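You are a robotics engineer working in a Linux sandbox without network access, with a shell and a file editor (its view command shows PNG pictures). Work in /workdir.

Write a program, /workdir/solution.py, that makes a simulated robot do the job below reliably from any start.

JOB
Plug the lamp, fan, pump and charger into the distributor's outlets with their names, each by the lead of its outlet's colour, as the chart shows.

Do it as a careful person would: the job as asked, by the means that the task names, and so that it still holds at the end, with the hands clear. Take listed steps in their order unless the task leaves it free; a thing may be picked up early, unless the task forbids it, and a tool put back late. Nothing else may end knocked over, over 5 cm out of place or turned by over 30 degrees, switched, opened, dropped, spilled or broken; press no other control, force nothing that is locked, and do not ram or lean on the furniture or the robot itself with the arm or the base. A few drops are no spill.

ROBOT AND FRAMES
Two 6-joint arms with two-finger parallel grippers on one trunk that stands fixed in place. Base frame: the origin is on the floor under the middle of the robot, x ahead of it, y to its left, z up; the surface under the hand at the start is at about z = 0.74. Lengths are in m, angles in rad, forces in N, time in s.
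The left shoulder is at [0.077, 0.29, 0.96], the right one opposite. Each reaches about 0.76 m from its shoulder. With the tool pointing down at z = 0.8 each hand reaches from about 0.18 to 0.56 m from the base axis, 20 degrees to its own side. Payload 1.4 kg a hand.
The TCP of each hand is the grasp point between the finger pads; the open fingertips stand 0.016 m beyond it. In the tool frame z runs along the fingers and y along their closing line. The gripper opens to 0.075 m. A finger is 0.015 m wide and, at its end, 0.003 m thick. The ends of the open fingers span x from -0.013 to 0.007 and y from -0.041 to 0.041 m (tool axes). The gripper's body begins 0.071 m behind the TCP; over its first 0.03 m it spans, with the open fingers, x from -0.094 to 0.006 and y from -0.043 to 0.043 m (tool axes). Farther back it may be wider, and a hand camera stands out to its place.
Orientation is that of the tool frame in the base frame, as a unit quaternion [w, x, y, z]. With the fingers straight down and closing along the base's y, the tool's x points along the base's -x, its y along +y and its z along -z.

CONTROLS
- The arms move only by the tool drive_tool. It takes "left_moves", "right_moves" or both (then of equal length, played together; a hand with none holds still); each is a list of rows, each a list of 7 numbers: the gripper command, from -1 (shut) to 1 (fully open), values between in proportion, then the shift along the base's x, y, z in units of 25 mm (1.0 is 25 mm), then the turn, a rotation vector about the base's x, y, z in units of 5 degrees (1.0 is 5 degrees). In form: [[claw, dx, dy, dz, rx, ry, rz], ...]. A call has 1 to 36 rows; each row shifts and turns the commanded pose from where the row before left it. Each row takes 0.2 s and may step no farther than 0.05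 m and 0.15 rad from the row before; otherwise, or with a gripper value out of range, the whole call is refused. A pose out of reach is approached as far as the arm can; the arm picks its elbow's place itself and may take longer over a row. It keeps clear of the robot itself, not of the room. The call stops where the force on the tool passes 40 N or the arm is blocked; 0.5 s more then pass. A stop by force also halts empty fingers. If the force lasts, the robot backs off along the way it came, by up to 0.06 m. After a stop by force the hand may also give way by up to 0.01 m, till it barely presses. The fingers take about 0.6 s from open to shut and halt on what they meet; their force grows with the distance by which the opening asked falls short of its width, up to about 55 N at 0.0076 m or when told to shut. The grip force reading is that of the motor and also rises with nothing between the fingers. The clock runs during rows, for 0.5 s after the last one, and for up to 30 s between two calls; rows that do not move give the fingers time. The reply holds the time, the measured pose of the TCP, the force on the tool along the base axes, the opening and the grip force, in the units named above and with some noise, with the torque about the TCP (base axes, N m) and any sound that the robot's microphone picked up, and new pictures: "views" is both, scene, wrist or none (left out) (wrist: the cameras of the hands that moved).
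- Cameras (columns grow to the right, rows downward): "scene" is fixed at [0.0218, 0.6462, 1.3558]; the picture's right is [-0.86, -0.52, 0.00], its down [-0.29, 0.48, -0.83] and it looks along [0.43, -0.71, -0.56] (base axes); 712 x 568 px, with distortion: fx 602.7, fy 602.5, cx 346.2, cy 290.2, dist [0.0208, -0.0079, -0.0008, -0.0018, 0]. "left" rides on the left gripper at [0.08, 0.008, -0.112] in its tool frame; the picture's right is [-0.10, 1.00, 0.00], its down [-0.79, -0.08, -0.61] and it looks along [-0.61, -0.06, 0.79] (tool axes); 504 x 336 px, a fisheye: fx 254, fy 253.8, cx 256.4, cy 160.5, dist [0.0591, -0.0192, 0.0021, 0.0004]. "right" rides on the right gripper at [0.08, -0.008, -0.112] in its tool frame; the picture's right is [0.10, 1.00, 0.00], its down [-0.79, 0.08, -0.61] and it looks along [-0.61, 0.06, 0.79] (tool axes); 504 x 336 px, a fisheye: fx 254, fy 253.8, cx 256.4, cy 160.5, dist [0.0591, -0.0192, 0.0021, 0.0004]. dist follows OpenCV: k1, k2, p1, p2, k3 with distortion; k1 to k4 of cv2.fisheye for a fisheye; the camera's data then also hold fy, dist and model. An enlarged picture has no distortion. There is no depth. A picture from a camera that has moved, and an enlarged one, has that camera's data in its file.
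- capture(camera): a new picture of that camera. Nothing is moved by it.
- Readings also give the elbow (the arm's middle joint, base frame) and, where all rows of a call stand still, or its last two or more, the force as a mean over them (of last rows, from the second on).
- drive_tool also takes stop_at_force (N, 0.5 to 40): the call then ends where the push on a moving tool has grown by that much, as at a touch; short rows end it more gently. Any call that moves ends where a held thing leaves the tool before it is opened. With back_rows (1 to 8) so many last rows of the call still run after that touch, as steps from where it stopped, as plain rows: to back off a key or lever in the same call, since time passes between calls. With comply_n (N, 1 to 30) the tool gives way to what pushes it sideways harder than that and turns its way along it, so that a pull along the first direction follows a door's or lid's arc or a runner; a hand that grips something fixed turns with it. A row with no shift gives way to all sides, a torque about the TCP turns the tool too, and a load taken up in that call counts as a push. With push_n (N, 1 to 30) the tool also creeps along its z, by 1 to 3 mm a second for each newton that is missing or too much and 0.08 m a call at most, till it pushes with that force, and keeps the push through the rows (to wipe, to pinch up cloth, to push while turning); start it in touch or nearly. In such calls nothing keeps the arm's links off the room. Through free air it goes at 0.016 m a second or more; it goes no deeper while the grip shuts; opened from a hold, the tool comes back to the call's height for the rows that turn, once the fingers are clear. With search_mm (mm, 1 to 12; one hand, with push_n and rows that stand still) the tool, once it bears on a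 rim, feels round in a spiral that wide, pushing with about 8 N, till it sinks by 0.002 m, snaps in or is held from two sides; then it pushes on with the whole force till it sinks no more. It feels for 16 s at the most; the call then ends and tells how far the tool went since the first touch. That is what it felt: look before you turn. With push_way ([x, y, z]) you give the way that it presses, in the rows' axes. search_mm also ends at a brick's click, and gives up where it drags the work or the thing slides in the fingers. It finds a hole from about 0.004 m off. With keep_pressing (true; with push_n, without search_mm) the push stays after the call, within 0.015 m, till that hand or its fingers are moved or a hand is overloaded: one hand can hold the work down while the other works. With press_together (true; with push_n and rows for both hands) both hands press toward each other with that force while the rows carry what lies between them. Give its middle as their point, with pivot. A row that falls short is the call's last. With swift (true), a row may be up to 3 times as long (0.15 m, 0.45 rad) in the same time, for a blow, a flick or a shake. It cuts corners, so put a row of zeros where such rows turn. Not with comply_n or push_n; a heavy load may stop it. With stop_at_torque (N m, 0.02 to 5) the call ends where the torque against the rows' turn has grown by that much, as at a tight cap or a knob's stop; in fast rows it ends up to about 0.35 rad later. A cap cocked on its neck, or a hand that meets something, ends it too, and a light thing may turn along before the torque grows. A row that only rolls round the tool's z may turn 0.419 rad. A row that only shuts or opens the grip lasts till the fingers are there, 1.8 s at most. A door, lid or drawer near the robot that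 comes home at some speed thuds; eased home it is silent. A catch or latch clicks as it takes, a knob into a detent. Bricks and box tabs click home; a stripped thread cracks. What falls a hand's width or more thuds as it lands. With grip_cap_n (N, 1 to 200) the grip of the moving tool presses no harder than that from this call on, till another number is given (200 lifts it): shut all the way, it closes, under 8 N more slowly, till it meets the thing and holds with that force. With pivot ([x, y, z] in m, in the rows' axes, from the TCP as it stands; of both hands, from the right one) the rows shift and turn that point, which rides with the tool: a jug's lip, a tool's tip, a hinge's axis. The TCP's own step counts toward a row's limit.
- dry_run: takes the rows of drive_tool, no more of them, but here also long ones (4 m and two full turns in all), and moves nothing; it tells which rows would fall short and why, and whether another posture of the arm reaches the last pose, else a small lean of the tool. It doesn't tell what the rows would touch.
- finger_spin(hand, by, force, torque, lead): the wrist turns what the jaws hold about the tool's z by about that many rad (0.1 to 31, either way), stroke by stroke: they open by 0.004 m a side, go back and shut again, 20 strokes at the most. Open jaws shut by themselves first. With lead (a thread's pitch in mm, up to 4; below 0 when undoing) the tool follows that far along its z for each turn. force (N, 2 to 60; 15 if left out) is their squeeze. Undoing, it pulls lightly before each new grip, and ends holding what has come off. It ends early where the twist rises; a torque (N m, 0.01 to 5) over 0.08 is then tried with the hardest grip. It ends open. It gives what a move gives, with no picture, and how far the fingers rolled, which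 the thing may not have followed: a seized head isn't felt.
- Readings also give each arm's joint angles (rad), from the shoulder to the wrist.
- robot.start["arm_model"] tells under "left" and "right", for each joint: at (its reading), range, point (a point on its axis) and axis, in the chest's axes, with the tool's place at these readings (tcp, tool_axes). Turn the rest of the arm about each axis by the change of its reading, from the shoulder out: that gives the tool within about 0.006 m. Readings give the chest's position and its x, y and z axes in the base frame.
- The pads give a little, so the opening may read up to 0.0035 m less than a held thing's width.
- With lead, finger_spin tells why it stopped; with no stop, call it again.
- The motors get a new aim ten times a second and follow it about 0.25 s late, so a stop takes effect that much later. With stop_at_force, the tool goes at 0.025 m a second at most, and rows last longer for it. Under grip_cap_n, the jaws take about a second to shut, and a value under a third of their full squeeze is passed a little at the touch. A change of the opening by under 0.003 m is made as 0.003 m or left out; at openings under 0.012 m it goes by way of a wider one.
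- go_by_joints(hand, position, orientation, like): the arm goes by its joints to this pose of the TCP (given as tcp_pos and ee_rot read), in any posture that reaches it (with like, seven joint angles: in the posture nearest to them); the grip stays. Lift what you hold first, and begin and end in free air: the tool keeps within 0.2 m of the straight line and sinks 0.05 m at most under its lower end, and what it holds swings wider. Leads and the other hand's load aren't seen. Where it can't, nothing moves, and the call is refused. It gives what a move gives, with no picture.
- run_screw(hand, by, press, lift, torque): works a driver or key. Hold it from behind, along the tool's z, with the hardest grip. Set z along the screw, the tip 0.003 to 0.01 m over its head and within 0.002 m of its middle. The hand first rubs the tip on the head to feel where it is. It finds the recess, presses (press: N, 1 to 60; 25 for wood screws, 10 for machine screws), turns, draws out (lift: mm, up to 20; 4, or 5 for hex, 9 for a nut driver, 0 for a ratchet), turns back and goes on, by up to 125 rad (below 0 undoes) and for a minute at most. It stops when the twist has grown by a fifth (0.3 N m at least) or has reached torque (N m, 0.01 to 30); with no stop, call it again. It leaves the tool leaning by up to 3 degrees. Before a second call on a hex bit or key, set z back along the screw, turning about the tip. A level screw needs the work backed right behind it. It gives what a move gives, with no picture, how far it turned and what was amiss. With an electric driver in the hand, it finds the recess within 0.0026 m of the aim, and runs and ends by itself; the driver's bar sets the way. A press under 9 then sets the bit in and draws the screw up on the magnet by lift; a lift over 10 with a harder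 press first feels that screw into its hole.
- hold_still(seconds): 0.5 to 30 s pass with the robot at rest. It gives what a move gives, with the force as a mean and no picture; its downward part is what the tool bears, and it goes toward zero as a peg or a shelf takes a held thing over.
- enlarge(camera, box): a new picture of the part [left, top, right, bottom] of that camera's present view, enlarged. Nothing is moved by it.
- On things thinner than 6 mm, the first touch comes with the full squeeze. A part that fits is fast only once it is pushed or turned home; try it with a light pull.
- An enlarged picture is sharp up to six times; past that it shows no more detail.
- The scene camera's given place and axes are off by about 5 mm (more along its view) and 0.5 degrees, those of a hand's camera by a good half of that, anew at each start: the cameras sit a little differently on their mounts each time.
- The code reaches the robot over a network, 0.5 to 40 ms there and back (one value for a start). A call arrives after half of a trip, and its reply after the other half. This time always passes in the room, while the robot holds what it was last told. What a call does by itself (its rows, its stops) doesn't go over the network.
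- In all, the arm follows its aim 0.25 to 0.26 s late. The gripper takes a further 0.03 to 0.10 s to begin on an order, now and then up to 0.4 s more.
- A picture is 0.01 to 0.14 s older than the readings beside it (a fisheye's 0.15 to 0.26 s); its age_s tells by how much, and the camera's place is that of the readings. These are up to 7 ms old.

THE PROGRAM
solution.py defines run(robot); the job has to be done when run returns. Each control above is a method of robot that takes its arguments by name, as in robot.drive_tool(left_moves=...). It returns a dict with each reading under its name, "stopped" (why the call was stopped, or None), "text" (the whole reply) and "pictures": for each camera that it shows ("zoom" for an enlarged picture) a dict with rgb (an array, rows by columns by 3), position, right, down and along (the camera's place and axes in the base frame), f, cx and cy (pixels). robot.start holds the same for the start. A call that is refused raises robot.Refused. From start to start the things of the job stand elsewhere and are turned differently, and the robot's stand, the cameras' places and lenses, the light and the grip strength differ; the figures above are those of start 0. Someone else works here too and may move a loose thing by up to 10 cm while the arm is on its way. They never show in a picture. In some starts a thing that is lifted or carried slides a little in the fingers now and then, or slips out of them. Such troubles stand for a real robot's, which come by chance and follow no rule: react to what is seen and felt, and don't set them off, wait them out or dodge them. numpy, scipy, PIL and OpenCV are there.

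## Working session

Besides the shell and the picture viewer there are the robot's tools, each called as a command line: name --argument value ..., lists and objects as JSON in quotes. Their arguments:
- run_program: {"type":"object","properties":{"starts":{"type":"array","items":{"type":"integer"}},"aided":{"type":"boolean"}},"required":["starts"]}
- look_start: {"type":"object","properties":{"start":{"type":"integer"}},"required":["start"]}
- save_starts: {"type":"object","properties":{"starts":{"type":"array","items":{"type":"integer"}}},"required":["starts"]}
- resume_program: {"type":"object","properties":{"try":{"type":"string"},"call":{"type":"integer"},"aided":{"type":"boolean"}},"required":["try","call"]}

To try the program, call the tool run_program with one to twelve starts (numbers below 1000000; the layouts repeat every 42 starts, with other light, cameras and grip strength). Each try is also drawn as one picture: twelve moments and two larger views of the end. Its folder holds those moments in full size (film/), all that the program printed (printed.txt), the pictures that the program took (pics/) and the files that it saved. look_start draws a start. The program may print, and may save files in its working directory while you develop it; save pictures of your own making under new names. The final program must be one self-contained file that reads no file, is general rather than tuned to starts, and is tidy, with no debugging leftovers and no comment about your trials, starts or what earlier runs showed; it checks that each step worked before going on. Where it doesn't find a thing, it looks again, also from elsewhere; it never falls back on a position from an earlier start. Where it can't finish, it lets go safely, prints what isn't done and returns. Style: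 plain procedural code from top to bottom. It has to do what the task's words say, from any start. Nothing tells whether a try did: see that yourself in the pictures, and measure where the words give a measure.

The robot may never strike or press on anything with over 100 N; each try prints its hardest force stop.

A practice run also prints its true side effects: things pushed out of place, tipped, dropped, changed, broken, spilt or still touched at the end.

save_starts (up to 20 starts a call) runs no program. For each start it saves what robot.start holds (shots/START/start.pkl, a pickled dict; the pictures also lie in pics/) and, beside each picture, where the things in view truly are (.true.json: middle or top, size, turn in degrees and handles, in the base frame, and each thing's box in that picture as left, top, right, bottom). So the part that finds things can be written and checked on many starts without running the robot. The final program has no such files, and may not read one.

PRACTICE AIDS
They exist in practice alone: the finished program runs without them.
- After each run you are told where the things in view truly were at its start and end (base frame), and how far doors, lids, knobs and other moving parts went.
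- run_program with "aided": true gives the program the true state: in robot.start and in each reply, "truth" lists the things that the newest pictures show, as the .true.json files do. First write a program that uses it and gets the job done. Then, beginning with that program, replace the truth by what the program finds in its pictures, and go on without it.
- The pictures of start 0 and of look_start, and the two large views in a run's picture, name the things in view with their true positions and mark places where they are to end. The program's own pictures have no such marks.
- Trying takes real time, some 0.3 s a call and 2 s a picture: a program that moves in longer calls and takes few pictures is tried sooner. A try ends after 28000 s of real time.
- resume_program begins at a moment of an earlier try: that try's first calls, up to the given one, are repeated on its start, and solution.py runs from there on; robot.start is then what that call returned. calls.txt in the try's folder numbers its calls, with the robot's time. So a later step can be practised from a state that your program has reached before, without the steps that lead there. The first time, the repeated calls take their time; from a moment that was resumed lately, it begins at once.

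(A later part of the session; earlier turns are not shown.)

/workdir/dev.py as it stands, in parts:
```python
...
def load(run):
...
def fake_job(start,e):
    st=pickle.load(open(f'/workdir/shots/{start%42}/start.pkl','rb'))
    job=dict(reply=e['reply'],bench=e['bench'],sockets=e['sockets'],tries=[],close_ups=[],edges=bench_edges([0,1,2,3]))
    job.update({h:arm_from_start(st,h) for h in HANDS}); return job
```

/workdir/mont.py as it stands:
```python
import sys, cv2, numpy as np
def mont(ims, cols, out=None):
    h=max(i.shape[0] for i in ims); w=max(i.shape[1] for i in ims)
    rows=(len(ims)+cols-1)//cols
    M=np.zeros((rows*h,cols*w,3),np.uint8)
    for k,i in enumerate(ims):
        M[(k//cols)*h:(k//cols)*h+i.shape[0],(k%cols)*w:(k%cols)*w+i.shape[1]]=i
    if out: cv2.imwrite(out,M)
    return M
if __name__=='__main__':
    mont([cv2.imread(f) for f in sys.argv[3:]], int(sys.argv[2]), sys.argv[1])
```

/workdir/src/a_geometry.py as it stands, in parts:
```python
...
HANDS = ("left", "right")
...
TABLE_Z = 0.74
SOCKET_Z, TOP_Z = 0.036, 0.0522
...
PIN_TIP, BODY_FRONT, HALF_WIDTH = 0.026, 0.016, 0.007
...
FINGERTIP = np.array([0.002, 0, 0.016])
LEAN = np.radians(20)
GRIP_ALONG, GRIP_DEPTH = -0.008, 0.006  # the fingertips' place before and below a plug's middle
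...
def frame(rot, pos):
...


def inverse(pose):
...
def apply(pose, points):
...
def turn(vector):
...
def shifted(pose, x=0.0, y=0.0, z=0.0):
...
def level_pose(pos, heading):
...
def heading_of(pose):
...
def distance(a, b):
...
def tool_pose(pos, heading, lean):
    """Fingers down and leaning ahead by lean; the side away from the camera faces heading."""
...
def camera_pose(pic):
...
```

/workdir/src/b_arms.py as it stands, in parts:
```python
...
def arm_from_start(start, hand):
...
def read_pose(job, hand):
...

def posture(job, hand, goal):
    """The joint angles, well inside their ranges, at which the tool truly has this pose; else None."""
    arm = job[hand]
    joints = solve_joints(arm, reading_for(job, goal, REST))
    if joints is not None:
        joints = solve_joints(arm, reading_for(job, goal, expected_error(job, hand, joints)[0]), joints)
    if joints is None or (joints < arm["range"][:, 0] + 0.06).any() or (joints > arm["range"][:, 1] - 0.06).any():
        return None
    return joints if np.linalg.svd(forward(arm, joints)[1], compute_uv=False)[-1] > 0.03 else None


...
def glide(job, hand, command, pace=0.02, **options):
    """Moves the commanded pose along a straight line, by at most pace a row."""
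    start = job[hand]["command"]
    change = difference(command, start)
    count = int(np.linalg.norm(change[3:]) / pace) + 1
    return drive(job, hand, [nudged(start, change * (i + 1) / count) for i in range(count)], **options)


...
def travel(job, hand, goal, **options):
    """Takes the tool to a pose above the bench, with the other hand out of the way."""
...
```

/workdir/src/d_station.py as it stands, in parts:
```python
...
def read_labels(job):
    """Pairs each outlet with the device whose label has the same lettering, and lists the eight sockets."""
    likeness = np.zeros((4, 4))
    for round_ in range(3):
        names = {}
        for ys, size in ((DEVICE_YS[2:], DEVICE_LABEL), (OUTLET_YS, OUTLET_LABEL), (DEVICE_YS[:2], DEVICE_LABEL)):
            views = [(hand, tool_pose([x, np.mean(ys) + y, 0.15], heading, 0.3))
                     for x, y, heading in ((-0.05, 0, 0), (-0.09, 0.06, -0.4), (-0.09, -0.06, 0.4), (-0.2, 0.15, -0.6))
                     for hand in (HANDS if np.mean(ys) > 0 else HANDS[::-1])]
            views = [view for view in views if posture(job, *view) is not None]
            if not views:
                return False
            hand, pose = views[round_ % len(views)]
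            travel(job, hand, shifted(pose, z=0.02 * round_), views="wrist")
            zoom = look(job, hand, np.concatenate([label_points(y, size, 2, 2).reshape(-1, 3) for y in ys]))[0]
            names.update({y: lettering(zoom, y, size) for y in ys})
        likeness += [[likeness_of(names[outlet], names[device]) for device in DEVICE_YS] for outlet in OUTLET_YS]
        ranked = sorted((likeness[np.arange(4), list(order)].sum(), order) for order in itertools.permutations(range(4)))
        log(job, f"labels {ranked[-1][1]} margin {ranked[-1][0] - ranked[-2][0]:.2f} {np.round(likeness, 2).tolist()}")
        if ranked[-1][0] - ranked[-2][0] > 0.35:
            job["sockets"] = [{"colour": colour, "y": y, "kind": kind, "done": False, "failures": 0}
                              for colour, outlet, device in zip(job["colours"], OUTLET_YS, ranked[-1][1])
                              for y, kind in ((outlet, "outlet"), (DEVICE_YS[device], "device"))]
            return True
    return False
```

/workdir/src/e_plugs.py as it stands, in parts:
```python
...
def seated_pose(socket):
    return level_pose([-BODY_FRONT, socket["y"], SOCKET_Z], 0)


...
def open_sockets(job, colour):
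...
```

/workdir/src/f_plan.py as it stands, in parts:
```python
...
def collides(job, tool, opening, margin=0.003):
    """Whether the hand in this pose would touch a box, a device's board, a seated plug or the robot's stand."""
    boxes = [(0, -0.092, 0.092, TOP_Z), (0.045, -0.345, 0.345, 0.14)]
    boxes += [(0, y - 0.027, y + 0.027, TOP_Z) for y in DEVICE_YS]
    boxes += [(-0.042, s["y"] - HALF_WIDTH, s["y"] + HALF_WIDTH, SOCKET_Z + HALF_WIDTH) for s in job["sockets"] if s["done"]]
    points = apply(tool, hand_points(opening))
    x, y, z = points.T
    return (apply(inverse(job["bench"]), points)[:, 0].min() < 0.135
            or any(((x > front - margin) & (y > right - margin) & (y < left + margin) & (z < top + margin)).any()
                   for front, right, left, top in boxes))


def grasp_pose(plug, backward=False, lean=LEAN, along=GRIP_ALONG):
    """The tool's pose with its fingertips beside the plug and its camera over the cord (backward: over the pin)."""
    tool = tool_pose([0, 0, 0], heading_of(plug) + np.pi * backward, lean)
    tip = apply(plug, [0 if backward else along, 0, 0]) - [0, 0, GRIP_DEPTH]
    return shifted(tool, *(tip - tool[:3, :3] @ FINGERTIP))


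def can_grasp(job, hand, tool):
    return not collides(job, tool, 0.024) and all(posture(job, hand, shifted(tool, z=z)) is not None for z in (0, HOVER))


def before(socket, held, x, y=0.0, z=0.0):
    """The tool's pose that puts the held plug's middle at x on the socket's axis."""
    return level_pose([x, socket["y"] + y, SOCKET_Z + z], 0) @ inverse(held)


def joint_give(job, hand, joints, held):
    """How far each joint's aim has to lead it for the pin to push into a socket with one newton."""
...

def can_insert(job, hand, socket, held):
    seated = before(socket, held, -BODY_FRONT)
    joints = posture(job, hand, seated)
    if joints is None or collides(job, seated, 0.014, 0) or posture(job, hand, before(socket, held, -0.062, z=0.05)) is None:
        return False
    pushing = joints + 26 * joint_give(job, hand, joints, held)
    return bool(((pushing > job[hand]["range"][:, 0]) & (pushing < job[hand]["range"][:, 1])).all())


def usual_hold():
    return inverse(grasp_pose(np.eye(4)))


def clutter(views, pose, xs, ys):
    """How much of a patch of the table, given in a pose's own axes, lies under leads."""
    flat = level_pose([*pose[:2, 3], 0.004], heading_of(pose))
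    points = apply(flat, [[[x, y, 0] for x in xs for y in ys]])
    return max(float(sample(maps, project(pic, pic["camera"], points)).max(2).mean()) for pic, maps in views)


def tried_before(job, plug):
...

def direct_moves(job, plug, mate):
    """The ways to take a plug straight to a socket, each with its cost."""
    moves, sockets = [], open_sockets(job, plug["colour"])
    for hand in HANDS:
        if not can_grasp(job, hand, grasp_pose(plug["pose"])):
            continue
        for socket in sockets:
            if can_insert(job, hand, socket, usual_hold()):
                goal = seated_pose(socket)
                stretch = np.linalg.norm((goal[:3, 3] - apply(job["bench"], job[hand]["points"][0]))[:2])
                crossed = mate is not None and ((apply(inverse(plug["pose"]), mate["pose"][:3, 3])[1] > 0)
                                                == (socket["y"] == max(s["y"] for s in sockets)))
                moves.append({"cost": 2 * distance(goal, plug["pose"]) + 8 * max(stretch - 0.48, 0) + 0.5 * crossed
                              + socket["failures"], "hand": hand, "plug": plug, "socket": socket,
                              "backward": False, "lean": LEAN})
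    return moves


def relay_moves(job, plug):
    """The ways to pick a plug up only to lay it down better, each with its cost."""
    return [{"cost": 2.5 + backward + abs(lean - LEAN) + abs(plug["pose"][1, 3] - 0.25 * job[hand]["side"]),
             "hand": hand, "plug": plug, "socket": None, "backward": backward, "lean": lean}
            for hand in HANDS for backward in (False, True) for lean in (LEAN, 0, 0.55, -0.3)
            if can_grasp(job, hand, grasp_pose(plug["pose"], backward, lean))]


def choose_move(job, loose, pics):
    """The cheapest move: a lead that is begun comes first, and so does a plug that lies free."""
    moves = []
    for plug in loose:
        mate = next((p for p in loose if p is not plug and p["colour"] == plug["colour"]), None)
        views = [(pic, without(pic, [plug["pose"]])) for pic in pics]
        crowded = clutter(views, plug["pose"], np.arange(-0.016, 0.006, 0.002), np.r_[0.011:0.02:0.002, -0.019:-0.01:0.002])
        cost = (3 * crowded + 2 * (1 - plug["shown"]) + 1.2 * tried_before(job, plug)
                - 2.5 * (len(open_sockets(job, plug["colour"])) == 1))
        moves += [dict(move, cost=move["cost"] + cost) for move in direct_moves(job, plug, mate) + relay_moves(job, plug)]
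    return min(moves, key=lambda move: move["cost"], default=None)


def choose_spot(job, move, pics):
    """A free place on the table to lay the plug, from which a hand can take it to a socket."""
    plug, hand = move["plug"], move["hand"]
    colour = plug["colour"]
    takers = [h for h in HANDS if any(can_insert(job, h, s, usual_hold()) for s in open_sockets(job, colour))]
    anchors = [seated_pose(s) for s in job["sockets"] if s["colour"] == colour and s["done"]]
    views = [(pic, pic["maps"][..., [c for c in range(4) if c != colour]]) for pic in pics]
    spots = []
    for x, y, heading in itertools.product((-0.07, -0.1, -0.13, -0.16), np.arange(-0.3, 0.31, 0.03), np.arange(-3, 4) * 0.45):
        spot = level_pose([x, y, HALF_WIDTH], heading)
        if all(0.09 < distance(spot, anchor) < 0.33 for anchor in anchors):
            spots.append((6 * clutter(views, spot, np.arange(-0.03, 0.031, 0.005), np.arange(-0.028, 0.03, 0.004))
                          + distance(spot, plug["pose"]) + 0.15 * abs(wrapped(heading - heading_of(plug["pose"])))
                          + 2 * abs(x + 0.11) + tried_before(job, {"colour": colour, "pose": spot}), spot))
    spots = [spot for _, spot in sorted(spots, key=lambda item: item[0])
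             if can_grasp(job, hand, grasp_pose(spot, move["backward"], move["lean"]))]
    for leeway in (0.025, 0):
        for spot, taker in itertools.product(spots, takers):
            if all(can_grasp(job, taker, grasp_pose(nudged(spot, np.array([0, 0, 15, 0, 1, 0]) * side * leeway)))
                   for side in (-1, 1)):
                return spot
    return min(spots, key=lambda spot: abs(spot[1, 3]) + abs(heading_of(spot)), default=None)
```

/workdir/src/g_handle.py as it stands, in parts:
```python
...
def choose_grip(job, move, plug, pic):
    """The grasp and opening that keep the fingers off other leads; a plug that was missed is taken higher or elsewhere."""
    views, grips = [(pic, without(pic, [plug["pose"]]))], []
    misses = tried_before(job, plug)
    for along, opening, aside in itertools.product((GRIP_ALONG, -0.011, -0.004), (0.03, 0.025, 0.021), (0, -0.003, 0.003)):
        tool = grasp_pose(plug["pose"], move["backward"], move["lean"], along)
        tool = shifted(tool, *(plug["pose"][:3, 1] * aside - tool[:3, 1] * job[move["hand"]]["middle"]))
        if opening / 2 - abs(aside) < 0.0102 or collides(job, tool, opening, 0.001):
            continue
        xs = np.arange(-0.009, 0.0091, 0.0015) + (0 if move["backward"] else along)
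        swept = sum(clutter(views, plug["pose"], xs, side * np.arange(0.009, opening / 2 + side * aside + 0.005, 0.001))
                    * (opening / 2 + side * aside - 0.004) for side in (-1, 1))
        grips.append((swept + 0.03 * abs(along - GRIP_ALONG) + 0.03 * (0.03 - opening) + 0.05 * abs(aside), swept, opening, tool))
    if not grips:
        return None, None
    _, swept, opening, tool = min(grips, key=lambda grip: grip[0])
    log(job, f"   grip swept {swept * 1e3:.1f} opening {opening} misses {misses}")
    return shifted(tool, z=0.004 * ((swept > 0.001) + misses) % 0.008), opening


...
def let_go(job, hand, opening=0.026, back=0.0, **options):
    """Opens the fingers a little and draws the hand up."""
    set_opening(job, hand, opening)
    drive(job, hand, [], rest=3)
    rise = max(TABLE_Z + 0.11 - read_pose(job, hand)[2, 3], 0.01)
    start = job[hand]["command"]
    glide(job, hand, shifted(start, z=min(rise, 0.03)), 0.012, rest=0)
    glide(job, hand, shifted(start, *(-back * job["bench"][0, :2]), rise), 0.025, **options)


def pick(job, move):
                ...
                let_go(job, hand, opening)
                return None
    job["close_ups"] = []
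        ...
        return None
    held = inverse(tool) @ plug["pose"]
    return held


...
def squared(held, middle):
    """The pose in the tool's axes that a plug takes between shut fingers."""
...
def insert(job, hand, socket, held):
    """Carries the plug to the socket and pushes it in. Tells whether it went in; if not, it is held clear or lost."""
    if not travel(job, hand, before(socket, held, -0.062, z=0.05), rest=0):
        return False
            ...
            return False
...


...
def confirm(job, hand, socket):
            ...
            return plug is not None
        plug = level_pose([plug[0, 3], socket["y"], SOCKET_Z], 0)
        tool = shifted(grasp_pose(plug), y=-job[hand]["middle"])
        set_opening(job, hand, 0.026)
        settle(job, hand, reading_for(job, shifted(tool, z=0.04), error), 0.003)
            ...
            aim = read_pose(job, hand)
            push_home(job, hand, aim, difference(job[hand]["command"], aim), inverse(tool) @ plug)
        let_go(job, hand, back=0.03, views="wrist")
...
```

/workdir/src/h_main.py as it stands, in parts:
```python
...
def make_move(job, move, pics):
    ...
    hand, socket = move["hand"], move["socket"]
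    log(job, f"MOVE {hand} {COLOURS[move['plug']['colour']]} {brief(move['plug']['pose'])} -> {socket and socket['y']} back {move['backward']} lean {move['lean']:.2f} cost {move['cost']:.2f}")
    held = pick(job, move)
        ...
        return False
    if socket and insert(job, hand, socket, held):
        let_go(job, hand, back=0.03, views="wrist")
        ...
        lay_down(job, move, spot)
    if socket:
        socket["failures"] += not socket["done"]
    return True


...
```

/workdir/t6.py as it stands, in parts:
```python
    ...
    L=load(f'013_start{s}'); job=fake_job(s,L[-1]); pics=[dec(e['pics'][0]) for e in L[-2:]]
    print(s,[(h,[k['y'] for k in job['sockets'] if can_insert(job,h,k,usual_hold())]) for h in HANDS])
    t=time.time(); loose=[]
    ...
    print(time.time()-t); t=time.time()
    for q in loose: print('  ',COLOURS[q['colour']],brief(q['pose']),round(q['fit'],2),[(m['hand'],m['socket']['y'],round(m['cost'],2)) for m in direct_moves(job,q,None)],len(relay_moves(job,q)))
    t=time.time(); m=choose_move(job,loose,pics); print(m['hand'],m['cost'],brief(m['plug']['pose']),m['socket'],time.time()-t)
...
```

View /workdir/v/a.png

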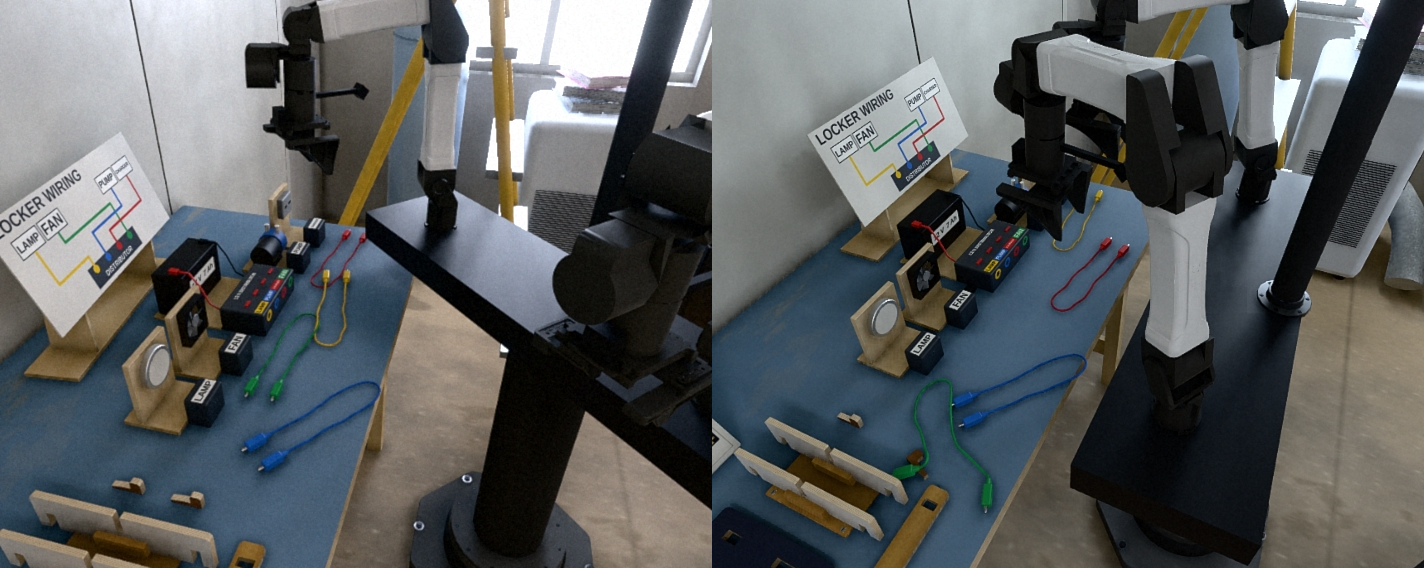

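```bash
cd /workdir && cat > t8.py <<'EOF'
from dev import *
def ray(p,u,v,z):
    C=camera_pose(p); d=C[:3,:3]@[(u-p['cx'])/p['f'],(v-p['cy'])/p['f'],1]; return (C[:3,3]+d*(z-C[2,3])/d[2]).round(3)
st=pickle.load(open('shots/22/start.pkl','rb')); p=st['pictures']['scene']
print(arm_from_start(st,'right')['points'][:2])
for z in (0.88,0.89,0.9,0.92): print(z,ray(p,367,212,z),ray(p,455,192,z),ray(p,440,225,z),ray(p,540,328,z))
st=pickle.load(open('shots/10/start.pkl','rb')); p=st['pictures']['scene']
for z in (0.88,0.89,0.9,0.92): print(z,ray(p,1072-712,460,z),ray(p,1260-712,530,z),ray(p,1185-712,420,z))
EOF
python3 t8.py
```

```text
[[ 0.0601 -0.3     0.919 ]
 [ 0.0785 -0.3078  0.9599]]
0.88 [ 0.177 -0.402  0.88 ] [-0.051 -0.386  0.88 ] [ 0.081 -0.275  0.88 ] [0.163 0.075 0.88 ]
0.89 [ 0.188 -0.384  0.89 ] [-0.035 -0.369  0.89 ] [ 0.094 -0.26   0.89 ] [0.174 0.083 0.89 ]
0.9 [ 0.2   -0.367  0.9  ] [-0.02  -0.353  0.9  ] [ 0.107 -0.245  0.9  ] [0.186 0.091 0.9  ]
0.92 [ 0.222 -0.333  0.92 ] [ 0.011 -0.319  0.92 ] [ 0.132 -0.216  0.92 ] [0.208 0.108 0.92 ]
0.88 [0.155 0.43  0.88 ] [-0.075  0.419  0.88 ] [0.041 0.313 0.88 ]
0.89 [0.153 0.435 0.89 ] [-0.073  0.424  0.89 ] [0.041 0.32  0.89 ]
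0.9 [0.151 0.44  0.9  ] [-0.071  0.43   0.9  ] [0.041 0.327 0.9  ]
0.92 [0.147 0.451 0.92 ] [-0.068  0.44   0.92 ] [0.041 0.341 0.92 ]
```

```bash
cd /workdir && python3 - <<'EOF'
import re
s=open('src/f_plan.py').read()
s=s.replace('''    return (apply(inverse(job["bench"]), points)[:, 0].min() < 0.135
''','''    in_base = apply(inverse(job["bench"]), points)
    return (((in_base[:, 0] < 0.165) & (abs(in_base[:, 1]) < 0.435)).any()
''')
a=s.index('def grasp_pose'); b=s.index('def can_grasp')
s=s[:a]+'''def grasp_pose(plug, style=(0, LEAN), along=GRIP_ALONG):
    """The tool's pose with its fingertips beside the plug; the style gives its turn against the plug and its lean."""
    tool = tool_pose([0, 0, 0], heading_of(plug) + style[0], style[1])
    tip = apply(plug, [along if np.cos(style[0]) > 0 else 0, 0, 0]) - [0, 0, GRIP_DEPTH]
    return shifted(tool, *(tip - tool[:3, :3] @ FINGERTIP))


'''+s[b:]
s=s.replace('''    return level_pose([x, socket["y"] + y, SOCKET_Z + z], 0) @ inverse(held)''','''    return shifted(seated_pose(socket), x + BODY_FRONT, y, z) @ inverse(held)''')
a=s.index('def can_insert'); b=s.index('def clutter')
s=s[:a]+'''def can_insert(job, hand, socket, held):
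    seated = before(socket, held, -BODY_FRONT)
    joints = posture(job, hand, seated, ease=0.075)
    if joints is None or collides(job, seated, 0.014, 0) or posture(job, hand, before(socket, held, -0.062, z=0.05)) is None:
        return False
    pushing = joints + 26 * joint_give(job, hand, joints, held)
    return bool(((pushing > job[hand]["range"][:, 0]) & (pushing < job[hand]["range"][:, 1])).all())


def usual_hold():
    return inverse(grasp_pose(np.eye(4)))


def roll_for(job, hand, socket):
    """The least roll about the round pin with which the hand can push a plug into the socket, or None."""
    return next((roll for roll in (0, 0.2, -0.2, 0.4, -0.4, 0.55, -0.55)
                 if can_insert(job, hand, dict(socket, roll=roll), usual_hold())), None)


'''+s[b:]
a=s.index('def direct_moves'); b=s.index('def choose_move')
s=s[:a]+'''def direct_moves(job, plug, mate):
    """The ways to take a plug straight to a socket, each with its cost."""
    moves, sockets = [], open_sockets(job, plug["colour"])
    for hand in HANDS:
        style = next(((twist, LEAN) for twist in (0, 0.15, -0.15, 0.3, -0.3)
                      if can_grasp(job, hand, grasp_pose(plug["pose"], (twist, LEAN)))), None)
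        for socket in sockets if style else []:
            roll = roll_for(job, hand, socket)
            if roll is not None:
                crossed = mate is not None and ((apply(inverse(plug["pose"]), mate["pose"][:3, 3])[1] > 0)
                                                == (socket["y"] == max(s["y"] for s in sockets)))
                cost = (2 * distance(seated_pose(socket), plug["pose"]) + 3 * abs(roll) + 3 * abs(style[0])
                        + 0.5 * crossed + socket["failures"])
                moves.append({"cost": cost, "hand": hand, "plug": plug, "style": style, "socket": socket, "roll": roll})
    return moves


def relay_moves(job, plug):
    """The ways to pick a plug up only to lay it down better, each with its cost."""
    styles = sorted((backward + abs(lean - LEAN) + 3 * abs(twist), (np.pi * backward + twist, lean))
                    for backward in (0, 1) for lean in (LEAN, 0, 0.55, -0.3) for twist in (0, 0.25, -0.25))
    moves = []
    for hand in HANDS:
        cost, style = next((s for s in styles if can_grasp(job, hand, grasp_pose(plug["pose"], s[1]))), (0, None))
        if style:
            moves.append({"cost": 2.5 + cost + abs(plug["pose"][1, 3] - 0.25 * job[hand]["side"]),
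                          "hand": hand, "plug": plug, "style": style, "socket": None})
    return moves


'''+s[b:]
s=s.replace('''    takers = [h for h in HANDS if any(can_insert(job, h, s, usual_hold()) for s in open_sockets(job, colour))]
''','''    rolls = [(abs(roll), h) for h in HANDS for s in open_sockets(job, colour) if (roll := roll_for(job, h, s)) is not None]
    takers = {h for roll, h in rolls if roll == min(rolls)[0]}
''')
s=s.replace('''grasp_pose(spot, move["backward"], move["lean"])''','''grasp_pose(spot, move["style"])''')
open('src/f_plan.py','w').write(s)

s=open('src/b_arms.py').read()
s=s.replace('''def posture(job, hand, goal):
    """The joint angles, well inside their ranges, at which the tool truly has this pose; else None."""''','''def posture(job, hand, goal, ease=0.035):
    """The joint angles at which the tool truly has this pose; None near their limits or with the arm stretched."""''')
s=s.replace("[-1] > 0.03 else None","[-1] > ease else None")
open('src/b_arms.py','w').write(s)

s=open('src/e_plugs.py').read()
s=s.replace('''    return level_pose([-BODY_FRONT, socket["y"], SOCKET_Z], 0)''','''    return frame(turn([socket["roll"], 0, 0]), [-BODY_FRONT, socket["y"], SOCKET_Z])''')
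open('src/e_plugs.py','w').write(s)
s=open('src/d_station.py').read()
s=s.replace('''"kind": kind, "done": False''','''"kind": kind, "roll": 0, "done": False''')
open('src/d_station.py','w').write(s)

s=open('src/g_handle.py').read()
s=s.replace('''move["backward"], move["lean"]''','''move["style"]''')
s=s.replace('''(0 if move["backward"] else along)''','''(along if np.cos(move["style"][0]) > 0 else 0)''')
s=s.replace('''    rise = max(TABLE_Z + 0.11 - read_pose(job, hand)[2, 3], 0.01)
    start = job[hand]["command"]
    glide(job, hand, shifted(start, z=min(rise, 0.03)), 0.012, rest=0)
    glide(job, hand, shifted(start, *(-back * job["bench"][0, :2]), rise), 0.025, **options)
''','''    start = job[hand]["command"]
    rise = max(TABLE_Z + 0.11 - read_pose(job, hand)[2, 3], 0.03)
    glide(job, hand, start @ level_pose([0.01, 0, -0.028], 0), 0.012, rest=0)
    glide(job, hand, shifted(start, *(-back * job["bench"][0, :2]), rise), 0.025, **options)
'''.replace("[0.01, 0, -0.028]","[-0.01, 0, -0.028]"))
s=s.replace('''        plug = level_pose([plug[0, 3], socket["y"], SOCKET_Z], 0)
        tool = shifted(grasp_pose(plug), y=-job[hand]["middle"])
''','''        held = squared(usual_hold(), job[hand]["middle"])
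        tool = before(socket, held, plug[0, 3])
''')
s=s.replace('''aim), inverse(tool) @ plug)''','''aim), held)''')
s=s.replace('''    held = inverse(tool) @ plug["pose"]
    return held
''','''    return inverse(tool) @ plug["pose"] @ level_pose([0, 0, 0], move["style"][0])
''')
s=s.replace('''    if not travel(job, hand, before(socket, held, -0.062, z=0.05), rest=0):''','''    held = squared(held, job[hand]["middle"])
    if not travel(job, hand, before(socket, held, -0.062, z=0.05), rest=0):''')
open('src/g_handle.py','w').write(s)

s=open('src/h_main.py').read()
s=s.replace("back {move['backward']} lean {move['lean']:.2f}","style {np.round(move['style'], 2)} roll {move.get('roll')}")
s=s.replace('''    if socket and insert(''','''    if socket:
        socket["roll"] = move["roll"]
    if socket and insert(''')
open('src/h_main.py','w').write(s)
s=open('dev.py').read()
s=s.replace("sockets=e['sockets']","sockets=[dict({'roll':0},**k) for k in e['sockets']]")
open('dev.py','w').write(s)
s=open('t6.py').read()
s=s.replace("[k['y'] for k in job['sockets'] if can_insert(job,h,k,usual_hold())]","[(k['y'],roll_for(job,h,k)) for k in job['sockets']]").replace("round(m['cost'],2)","round(float(m['cost']),2)")
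open('t6.py','w').write(s)
EOF
./build.sh; python3 t6.py
```

```text
1275 solution.py
2 [('left', [(0.06, 0), (0.29, 0), (0.02, 0), (-0.17, -0.55), (-0.02, 0), (-0.29, None), (-0.06, -0.2), (0.17, 0)]), ('right', [(0.06, 0.2), (0.29, None), (0.02, 0), (-0.17, 0), (-0.02, 0), (-0.29, 0), (-0.06, 0), (0.17, 0.55)])]
3.9570629596710205
   yellow (-93.1,-194.2,6.0 h-110.3 p-3.2) 0.81 [] 2
   yellow (-52.2,-213.1,6.0 h-111.2 p-2.0) 0.81 [('right', 0.06, 2.05)] 1
   blue (-125.3,200.2,5.7 h96.2 p-0.1) 0.89 [('left', 0.02, 0.88), ('left', -0.17, 2.87)] 2
   blue (-80.6,205.1,6.0 h96.3 p0.0) 0.88 [('left', 0.02, 0.85), ('left', -0.17, 2.86)] 1
   red (-113.5,-279.7,6.6 h-88.3 p-2.6) 0.74 [('right', -0.02, 0.56), ('right', -0.29, 0.2)] 1
   red (-158.6,-276.7,7.1 h-89.5 p-2.7) 0.79 [('right', -0.02, 0.59), ('right', -0.29, 0.29)] 1
   green (-25.5,378.2,5.9 h97.1 p-2.2) 0.93 [('left', -0.06, 1.48), ('left', 0.17, 0.42)] 1
   green (18.3,384.8,6.9 h-86.0 p3.7) 0.55 [] 1
left 0.42108910043723774 (-25.5,378.2,5.9 h97.1 p-2.2) {'roll': 0, 'colour': 3, 'y': 0.17, 'kind': 'device', 'done': False, 'failures': 0} 0.8168368339538574
left (-130.0,120.0,7.0 h77.3 p0.0) 2.963188886642456
13 [('left', [(0.06, 0), (0.29, 0), (0.02, -0.2), (-0.17, None), (-0.02, -0.4), (-0.29, None), (-0.06, -0.55), (0.17, 0)]), ('right', [(0.06, 0), (0.29, None), (0.02, 0), (-0.17, 0), (-0.02, 0), (-0.29, 0), (-0.06, 0), (0.17, 0.2)])]
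3.63568115234375
   yellow (-39.2,-238.2,6.0 h111.5 p2.3) 0.82 [] 1
   yellow (-80.3,-260.6,6.8 h-68.4 p0.4) 0.65 [('right', 0.06, 0.66)] 1
   blue (-164.5,191.8,6.0 h90.5 p-0.7) 0.79 [('right', 0.02, 0.46), ('right', -0.17, 0.78)] 2
   blue (-209.8,190.4,6.6 h90.6 p-0.4) 0.77 [('right', 0.02, 0.52), ('right', -0.17, 0.82)] 2
   red (-140.0,-250.7,6.6 h-105.0 p-2.9) 0.87 [('right', -0.02, 0.53), ('right', -0.29, 0.27)] 1
   red (-187.5,-239.3,7.0 h-104.7 p-4.0) 0.79 [('right', -0.02, 0.56), ('right', -0.29, 0.36)] 1
   green (-102.7,273.0,6.2 h79.9 p-2.1) 0.74 [('left', -0.06, 2.34), ('left', 0.17, 0.28)] 2
   green (-56.8,269.8,5.5 h79.9 p-1.3) 0.88 [('left', -0.06, 2.32), ('left', 0.17, 0.22)] 2
left 0.2758026285834627 (-102.7,273.0,6.2 h79.9 p-2.1) {'roll': 0, 'colour': 3, 'y': 0.17, 'kind': 'device', 'done': False, 'failures': 0} 0.806800127029419
right (-160.0,180.0,7.0 h77.3 p0.0) 3.5162289142608643
22 [('left', [(0.06, None), (0.29, None), (0.02, None), (-0.17, None), (-0.02, None), (-0.29, None), (-0.06, None), (0.17, None)]), ('right', [(0.06, 0), (0.29, 0.4), (0.02, 0), (-0.17, -0.2), (-0.02, 0), (-0.29, 0.55), (-0.06, 0), (0.17, 0)])]
3.8514115810394287
   yellow (-52.8,-141.2,6.5 h-76.6 p-0.2) 0.88 [('right', 0.06, 0.41), ('right', 0.29, 2.07)] 1
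   yellow (-96.4,-151.7,6.8 h-79.4 p-0.5) 0.69 [('right', 0.06, 0.46), ('right', 0.29, 2.1)] 1
   blue (-78.6,332.6,6.3 h59.6 p-0.8) 0.6 [] 1
   red (-48.7,-336.0,6.5 h-94.4 p-1.4) 0.92 [('right', -0.02, 0.64), ('right', -0.29, 1.78)] 1
   green (-70.0,221.4,6.0 h87.6 p-2.0) 0.78 [('right', -0.06, 0.58), ('right', 0.17, 0.16)] 1
   green (-25.1,223.0,5.8 h-93.2 p2.8) 0.68 [] 1
   blue (-112.9,358.1,5.9 h54.1 p-2.2) 0.86 [] 2
right 0.1611582024084824 (-70.0,221.4,6.0 h87.6 p-2.0) {'roll': 0, 'colour': 3, 'y': 0.17, 'kind': 'device', 'done': False, 'failures': 0} 0.7635085582733154
right (-100.0,270.0,7.0 h51.6 p0.0) 2.118800640106201
24 [('left', [(0.06, 0), (0.29, 0), (0.02, 0), (-0.17, None), (-0.02, -0.2), (-0.29, None), (-0.06, -0.4), (0.17, 0)]), ('right', [(0.06, 0.4), (0.29, None), (0.02, 0.2), (-0.17, 0), (-0.02, 0), (-0.29, 0), (-0.06, 0), (0.17, None)])]
4.131306171417236
   yellow (-53.4,-215.6,5.9 h-83.2 p-3.2) 0.94 [('right', 0.06, 1.76)] 1
   yellow (-98.9,-217.2,6.8 h-84.6 p-2.9) 0.86 [('right', 0.06, 1.78)] 1
   blue (-186.4,236.1,6.0 h88.4 p-0.5) 0.86 [('left', 0.02, 0.55)] 2
   blue (-141.3,235.0,6.3 h88.7 p-0.1) 0.85 [('left', 0.02, 0.5)] 1
   red (-100.4,-310.5,6.2 h-88.3 p-2.8) 0.87 [('right', -0.02, 0.61), ('right', -0.29, 0.18)] 1
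   green (-80.1,287.1,6.4 h89.5 p-1.1) 0.65 [('left', -0.06, 1.91), ('left', 0.17, 0.27)] 1
   red (-144.6,-308.2,6.3 h-89.7 p-1.9) 0.91 [('right', -0.02, 0.63), ('right', -0.29, 0.27)] 1
   green (-34.4,292.8,5.8 h86.3 p-2.1) 0.81 [] 1
right 0.26637566074565266 (-144.6,-308.2,6.3 h-89.7 p-1.9) {'roll': 0, 'colour': 2, 'y': -0.29, 'kind': 'device', 'done': False, 'failures': 0} 0.922285795211792
left (-130.0,90.0,7.0 h77.3 p0.0) 3.4008731842041016
```

run_program --starts '[0]' --aided true

```text
start 0: the program ran to its end; ended at 801 s after 422 calls; force stops 0; side effects: none; picture: runs/014_start0/film.png
truly, at the start (base frame, m): yellow lead middle [0.409, -0.166, 0.743]; yellow plug middle [0.395, -0.298, 0.747], turned -176.0 degrees; yellow plug middle [0.439, -0.295, 0.747], turned -176.0 degrees; green lead middle [0.422, 0.208, 0.743]; green plug middle [0.39, 0.337, 0.747], turned 4.0 degrees; green plug middle [0.435, 0.34, 0.747], turned 4.0 degrees; blue lead middle [0.379, 0.08, 0.743]; blue plug middle [0.298, 0.185, 0.747], turned 28.0 degrees; blue plug middle [0.337, 0.206, 0.747], turned 28.0 degrees; red lead middle [0.301, -0.037, 0.743]; red plug middle [0.29, -0.17, 0.747], turned -175.0 degrees; red plug middle [0.335, -0.166, 0.747], turned -175.0 degrees; walnut wedge middle [0.457, 0.455, 0.751], turned 0.0 degrees
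truly, at the end (base frame, m): yellow lead middle [0.377, 0.15, 0.763]; yellow plug middle [0.469, 0.3, 0.776], turned -90.0 degrees; yellow plug middle [0.469, 0.07, 0.776], turned -90.0 degrees; green lead middle [0.39, 0.056, 0.763]; green plug middle [0.469, 0.179, 0.776], turned -88.0 degrees; green plug middle [0.469, -0.05, 0.776], turned -91.0 degrees; blue lead middle [0.361, 0.032, 0.748]; blue plug middle [0.304, 0.175, 0.747], turned 25.0 degrees; blue plug middle [0.469, 0.03, 0.776], turned -91.0 degrees; red lead middle [0.37, -0.122, 0.766]; red plug middle [0.467, -0.279, 0.776], turned -93.0 degrees; red plug middle [0.469, -0.01, 0.776], turned -91.0 degrees; walnut wedge middle [0.457, 0.455, 0.751], turned 0.0 degrees; white shelf strip middle [0.5, 0.53, 0.776], turned 0.0 degrees; walnut wedge middle [0.547, 0.455, 0.751], turned 0.0 degrees; oak guard rail middle [0.345, 0.62, 0.744], turned -90.0 degrees
Not done: the blue lead is not plugged into its device.
```

```bash
cd /workdir; grep -v "score\|locate" runs/014_start0/log.txt | cut -c1-230 | head -120
```

```text
  10.2 bench [0.485 0.013 0.74 ] yaw -0.0 colours [0, 1, 2, 3]
  22.5 labels (0, 2, 3, 1) margin 0.90 [[0.98, 0.21, 0.54, 0.4], [0.52, 0.25, 0.98, 0.44], [0.31, 0.21, 0.42, 0.96], [0.28, 0.97, 0.33, 0.35]]
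  30.2 survey b(-0.187,0.175,117,0.89,1.00) r(-0.150,-0.176,-84,0.84,1.00) g(-0.095,0.328,93,0.87,1.00) b(-0.147,0.196,118,0.79,1.00) g(-0.050,0.331,92,0.81,1.00) y(-0.045,-0.306,-84,0.77,1.00) r(-0.194,-0.180,-85,0.67,1.00) y(-0.
  30.2 MOVE left green (-95.2,327.8,6.0 h92.5 p-2.8) -> 0.17 style [0.   0.35] roll 0 cost 0.36
  37.8    close-up (-95.7,328.0,6.9 h94.6 p1.1) fit 0.88 TRUE [0.39, 0.337, 0.747] yaw 4.0 tilt 90
  37.8    grip swept 0.0 opening 0.03 misses 0
  40.9    close-up (-95.6,328.7,6.1 h94.5 p1.1) fit 0.93 TRUE [0.39, 0.337, 0.747] yaw 4.0 tilt 90
  40.9    grip swept 0.0 opening 0.03 misses 0
  45.7    down miss [-1.5 -1.1 -4.1]
  47.2    shut 0.0129
  55.8    held (-64.3,171.5,34.7 h0.2 p-1.5) share 0.88 change [ 0.3  1.9  0.1 -2.4  0.  -2.9] TRUE [0.42, 0.182, 0.775] yaw -89.0 tilt 89
  62.1    near -0.034 miss [-0.1 -0.2  0.1  0.   0.5  1.4]
  63.0    near -0.031 miss [-0.1 -0.4  0.1  0.3 -0.9  2.3]
  63.9    near -0.029 miss [-0.2  0.   0.1 -1.   0.5  0.6]
  64.8    near -0.026 miss [-0.2 -0.1  0.2 -0.3 -0.4 -0.1]
  65.8    near -0.023 miss [-0.2  0.1  0.3 -2.   0.1 -0.2]
  66.9    press 2->2 depth 2.6 off [ 0.  -0.1 -0.   2.5 -0.3 -0. ] F [-0.9, 0.0, 1.6] snap False
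  68.0    press 5->5 depth 5.0 off [ 0.1 -0.3  0.1  4.9  0.2 -0. ] F [-4.4, 0.7, -0.8] snap False
  69.1    press 9->9 depth 7.6 off [ 0.1 -0.8  0.2  7.4  0.   0.2] F [-7.4, 0.6, -2.7] snap False
  72.5    press 24.0->4.0 depth 11.8 off [ 0.  -0.7  0.1 11.6  0.4 -0. ] F [-2.5, -0.3, -2.1] snap True
  73.6    press 2->0 depth 10.3 off [ 0.3  0.3 -0.2 10.3 -0.9  0.3] F [0.4, -0.6, -0.7] snap False
  77.3    socket 0.17 (-15.3,170.1,36.1 h0.1 p0.2) share 0.96 fill 1.00 TRUE [0.469, 0.18, 0.776] yaw -90.0 tilt 91
  85.5 survey r(-0.195,-0.180,-85,0.97,1.00) r(-0.150,-0.176,-84,0.93,1.00) b(-0.147,0.196,118,0.90,1.00) y(-0.045,-0.306,-85,0.93,1.00) g(-0.062,0.277,79,0.90,1.00) y(-0.090,-0.309,-86,0.87,1.00) b(-0.187,0.175,118,0.79,1.00)
  85.5 MOVE left green (-62.4,276.6,5.8 h78.9 p-3.6) -> -0.06 style [0.   0.35] roll -0.2 cost -1.22
  95.0    close-up (-63.5,275.8,8.5 h80.3 p-2.5) fit 0.80 TRUE [0.422, 0.286, 0.747] yaw -10.0 tilt 90
  95.0    grip swept 0.0 opening 0.03 misses 0
  97.4    close-up (-62.8,278.1,6.2 h80.5 p-1.9) fit 0.78 TRUE [0.422, 0.286, 0.747] yaw -10.0 tilt 90
  97.4    grip swept 0.0 opening 0.03 misses 0
 104.0    down miss [-2.1  0.2 -4.3]
 105.5    shut 0.0129
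 112.1    held (-62.9,-60.1,34.4 h-0.2 p1.1) share 0.74 change [-0.2 -1.2 -0.3 -1.6  0.3 -2.6] TRUE [0.422, -0.05, 0.774] yaw -90.0 tilt 93
 116.5    near -0.034 miss [ 0.3  0.2 -0.1 -2.2  0.3 -1.5]
 117.4    near -0.031 miss [-0.  -0.1 -0.1 -0.3 -0.2  0.6]
 118.5    near -0.029 miss [-0.3 -0.1  0.2 -1.6 -0.6  0.8]
 119.4    near -0.026 miss [-0.2 -0.2  0.3 -1.6 -0.8  1.1]
 120.3    near -0.023 miss [ 0.  -0.1  0.4 -2.2  0.   0.4]
 121.4    press 2->2 depth 3.0 off [ 0.  -0.1  0.1  3.   0.8  0.1] F [-2.1, 1.2, 0.5] snap False
 122.5    press 5->5 depth 6.1 off [ 0.3 -0.6  0.2  6.   1.   0.9] F [-3.1, -0.5, 1.3] snap False
 123.7    press 9->9 depth 9.1 off [ 0.4 -0.6  0.   9.   1.3  0.5] F [-9.1, 0.7, -0.1] snap False
 126.2    press 24.0->4.0 depth 12.5 off [ 0.3 -0.6  0.1 12.4  1.1  0.4] F [-3.1, -0.2, -1.4] snap True
 127.3    press 2->0 depth 10.6 off [ 0.6  0.4 -0.3 10.8  1.   0.4] F [-0.9, 0.7, 1.8] snap False
 131.1    socket -0.06 (-16.3,-60.0,36.3 h0.4 p0.4) share 0.62 fill 1.00 TRUE [0.469, -0.05, 0.776] yaw -90.0 tilt 91
 139.7 survey b(-0.186,0.175,116,0.88,1.00) r(-0.194,-0.180,-85,0.83,1.00) r(-0.149,-0.176,-85,0.83,1.00) b(-0.147,0.197,117,0.80,1.00) y(-0.090,-0.309,-86,0.81,1.00) y(-0.045,-0.305,-85,0.73,1.00)
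 139.7 MOVE left red (-149.5,-175.6,6.3 h-84.9 p1.5) -> -0.02 style [0.   0.35] roll 0 cost 0.41
 146.9    close-up (-150.4,-176.6,9.3 h-84.8 p2.0) fit 0.91 TRUE [0.335, -0.166, 0.747] yaw -175.0 tilt 90
 146.9    grip swept 0.0 opening 0.03 misses 0
 149.0    close-up None TRUE [0.335, -0.166, 0.747] yaw -175.0 tilt 90
 161.4 survey r(-0.194,-0.180,-85,0.94,1.00) b(-0.148,0.197,117,0.90,1.00) r(-0.149,-0.176,-85,0.89,1.00) y(-0.044,-0.306,-85,0.90,1.00) b(-0.188,0.177,117,0.81,1.00) y(-0.089,-0.309,-86,0.85,0.99)
 161.4 MOVE right blue (-187.8,176.7,5.5 h116.8 p-2.6) -> 0.02 style [0.   0.35] roll 0 cost 0.47
 171.1    close-up None TRUE [0.298, 0.185, 0.747] yaw 28.0 tilt 90
 181.5 survey y(-0.090,-0.308,-86,0.93,1.00) y(-0.045,-0.305,-87,0.94,1.00) r(-0.195,-0.179,-85,0.93,1.00) r(-0.150,-0.174,-85,0.85,1.00) b(-0.147,0.194,119,0.75,1.00) b(-0.187,0.172,119,0.73,0.99)
 181.5 MOVE right red (-195.3,-178.8,6.4 h-84.7 p0.3) -> -0.29 style [0.15 0.35] roll 0 cost 0.88
 189.2    close-up (-193.9,-181.1,6.9 h-84.9 p3.6) fit 0.89 TRUE [0.29, -0.17, 0.747] yaw -175.0 tilt 90
 189.2    grip swept 0.0 opening 0.03 misses 0
 191.3    close-up (-194.6,-181.3,7.7 h-85.0 p0.7) fit 0.95 TRUE [0.29, -0.17, 0.747] yaw -175.0 tilt 90
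 191.3    grip swept 0.0 opening 0.03 misses 0
 194.0    down miss [-1.1 -1.4 -1.6]
 195.9    shut 0.0129
 203.3    held (-57.6,-288.6,38.0 h-0.4 p-1.2) share 0.90 change [-0.2  1.6  0.3  1.2  3.1 -0.8] TRUE [0.427, -0.279, 0.778] yaw -91.0 tilt 90
 208.6    near -0.034 miss [-0.1 -0.2  0.2  0.7  0.8  1.1]
 209.6    near -0.031 miss [-0.1 -0.2  0.1 -0.2 -0.4  0.6]
 210.5    near -0.029 miss [ 0.1  0.1 -0.1 -0.4  0.1 -0.2]
 211.4    near -0.026 miss [ 0.1 -0.  -0.2 -0.2  0.2  0.5]
 212.3    near -0.023 miss [-0.   0.3 -0.2 -2.  -0.3 -0.3]
 213.4    press 2->2 depth 2.5 off [ 0.3 -0.3 -0.2  2.4 -0.6 -0.2] F [-1.2, -0.3, 0.3] snap False
 214.6    press 5->5 depth 4.7 off [ 1.  -0.5 -0.2  4.6 -0.5 -0.1] F [-5.7, -0.2, 1.0] snap False
 215.7    press 9->9 depth 6.9 off [ 1.8 -1.  -0.3  6.7 -0.7  0.7] F [-6.0, -0.3, -3.4] snap False
 219.0    press 24.0->4.0 depth 11.1 off [ 1.2 -0.8  0.  11.  -0.5  0.4] F [-2.5, -1.2, -1.9] snap True
 220.1    press 2->0 depth 10.8 off [ 0.5  0.1 -0.1 10.8  0.1  0.5] F [0.6, -0.1, -2.1] snap False
 223.9    socket -0.29 (-16.5,-289.3,36.2 h-0.3 p0.4) share 0.95 fill 1.00 TRUE [0.469, -0.28, 0.776] yaw -90.0 tilt 91
 231.9 survey r(-0.107,-0.189,-13,0.93,1.00) b(-0.147,0.194,117,0.85,1.00) y(-0.089,-0.308,-90,0.82,1.00) y(-0.045,-0.305,-87,0.80,1.00) b(-0.187,0.173,118,0.73,1.00)
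 231.9 MOVE right red (-106.9,-189.0,6.7 h-13.3 p-0.7) -> -0.02 style [0.   0.35] roll 0 cost -2.10
 237.8    close-up (-106.1,-189.6,6.9 h-13.9 p2.0) fit 0.92 TRUE [0.378, -0.18, 0.747] yaw -104.0 tilt 90
 237.8    grip swept 0.0 opening 0.03 misses 0
 240.0    close-up (-106.2,-189.2,7.0 h-13.9 p-0.3) fit 0.89 TRUE [0.378, -0.18, 0.747] yaw -104.0 tilt 90
 240.0    grip swept 0.0 opening 0.03 misses 0
 244.5    down miss [-2.5 -0.9 -2.5]
 246.1    shut 0.0129
 251.6    held (-60.9,-21.7,36.5 h-0.4 p0.9) share 0.87 change [ 0.  -0.5  0.3 -1.1  0.  -2.1] TRUE [0.423, -0.012, 0.777] yaw -90.0 tilt 91
 257.9    near -0.034 miss [-0.2 -0.2  0.2 -2.  -0.  -0.1]
 258.8    near -0.031 miss [ 0.4 -0.5 -0.2  0.6  0.8  4.3]
 259.7    near -0.029 miss [-0.1  0.1 -0.2 -0.3 -0.1 -0.4]
 260.7    near -0.026 miss [-0.1 -0.1 -0.3 -0.   0.7 -0.3]
 261.6    near -0.023 miss [-0.6  0.6 -0.3 -2.6 -3.  -2.1]
 262.7    press 2->2 depth 3.3 off [ 0.  -0.1 -0.1  3.3 -1.1 -0.9] F [-3.3, -1.8, 0.1] snap False
 263.8    press 5->5 depth 5.6 off [ 0.1 -0.2 -0.   5.6 -1.9 -0.6] F [-3.9, -0.5, -1.0] snap False
 265.0    press 9->9 depth 9.4 off [ 0.5 -0.6  0.   9.3 -2.7  0.2] F [-6.3, 1.6, 0.1] snap False
 267.5    press 24.0->4.0 depth 12.8 off [ 0.8  0.4 -0.1 12.9 -1.7  0.1] F [-1.4, 0.9, -0.3] snap True
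 268.6    press 2->0 depth 10.4 off [ 0.3  1.   0.3 10.6  0.5 -0.3] F [-1.0, -0.5, -1.0] snap False
 272.4    socket -0.02 (-15.3,-20.0,36.0 h0.1 p-0.5) share 0.63 fill 1.00 TRUE [0.469, -0.01, 0.776] yaw -90.0 tilt 89
 280.9 survey y(-0.089,-0.308,-91,0.96,1.00) y(-0.045,-0.305,-87,0.76,1.00) b(-0.187,0.172,118,0.75,0.99) b(-0.147,0.194,118,0.74,1.00)
 280.9 MOVE right yellow (-89.4,-307.9,6.6 h-90.7 p0.3) -> 0.06 style [0.   0.35] roll 0.2 cost 1.35
 287.6    close-up (-87.8,-309.4,5.3 h-91.0 p-1.1) fit 0.73 TRUE [0.395, -0.298, 0.747] yaw 179.0 tilt 90
 287.6    grip swept 1.2 opening 0.021 misses 0
 289.9    close-up None TRUE [0.395, -0.298, 0.747] yaw 179.0 tilt 90
 301.1 survey b(-0.187,0.176,117,0.86,1.00) y(-0.089,-0.310,-88,0.91,1.00) b(-0.147,0.197,118,0.84,1.00) y(-0.045,-0.307,-82,0.80,0.94)
 301.1 MOVE right blue (-187.1,175.9,6.5 h117.2 p-0.3) -> 0.02 style [0.   0.35] roll 0 cost 1.67
 312.4    close-up None TRUE [0.298, 0.185, 0.747] yaw 28.0 tilt 90
 323.2 survey b(-0.147,0.196,118,0.90,1.00) b(-0.186,0.175,118,0.87,1.00) y(-0.089,-0.308,-90,0.84,1.00) y(-0.045,-0.305,-84,0.69,0.71)
 323.2 MOVE right yellow (-89.0,-308.5,6.2 h-89.9 p-1.9) -> 0.06 style [0.   0.35] roll 0.2 cost 2.61
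 330.1    close-up (-87.9,-309.6,4.9 h-91.0 p-2.6) fit 0.77 TRUE [0.395, -0.298, 0.747] yaw 179.0 tilt 90
 330.1    grip swept 1.0 opening 0.021 misses 1
 332.5    close-up (-43.2,-306.8,5.4 h-86.2 p0.8) fit 0.56 TRUE [0.395, -0.298, 0.747] yaw 179.0 tilt 90
 342.0 survey b(-0.148,0.198,117,0.89,1.00) b(-0.188,0.176,117,0.84,1.00) y(-0.089,-0.309,-89,0.82,1.00) y(-0.321,-0.269,-114,0.58,1.00)
 342.0 MOVE right blue (-187.9,176.0,6.5 h117.3 p-0.1) -> 0.02 style [0.   0.35] roll 0 cost 2.87
 349.7    close-up None TRUE [0.298, 0.185, 0.747] yaw 28.0 tilt 90
 359.1 survey y(-0.089,-0.308,-90,0.89,1.00) b(-0.187,0.172,118,0.81,1.00) b(-0.147,0.193,118,0.77,1.00) y(-0.045,-0.305,-86,0.77,1.00)
 359.1 MOVE left blue (-146.6,193.5,6.2 h118.2 p0.7) -> None style [3.14 0.35] roll None cost 3.56
 363.2    close-up (-145.6,194.8,7.4 h118.2 p-0.1) fit 0.83 TRUE [0.337, 0.206, 0.747] yaw 28.0 tilt 90
 363.2    grip swept 0.0 opening 0.03 misses 0
 365.1    close-up (-145.8,195.0,7.7 h118.3 p-0.0) fit 0.84 TRUE [0.337, 0.206, 0.747] yaw 28.0 tilt 90
 365.1    grip swept 0.0 opening 0.03 misses 0
 369.1    down miss [-1.   0.8 -3.3]
 370.6    shut 0.0129
 372.4    spot (-100.0,210.0,7.0 h77.3 p0.0)
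 392.1 survey b(-0.099,0.212,95,0.92,1.00) y(-0.089,-0.307,-91,0.86,1.00) y(-0.045,-0.305,-87,0.81,1.00) b(-0.187,0.173,117,0.60,1.00)
 392.1 MOVE left blue (-99.4,212.3,6.0 h94.5 p3.0) -> 0.02 style [0.   0.35] roll 0 cost 0.92
 399.3    close-up (-100.9,215.6,6.9 h94.2 p2.0) fit 0.89 TRUE [0.385, 0.224, 0.747] yaw 4.0 tilt 90
 399.3    grip swept 0.0 opening 0.03 misses 0
 401.2    close-up (-100.8,215.5,7.4 h94.1 p-0.5) fit 0.91 TRUE [0.385, 0.224, 0.747] yaw 4.0 tilt 90
```

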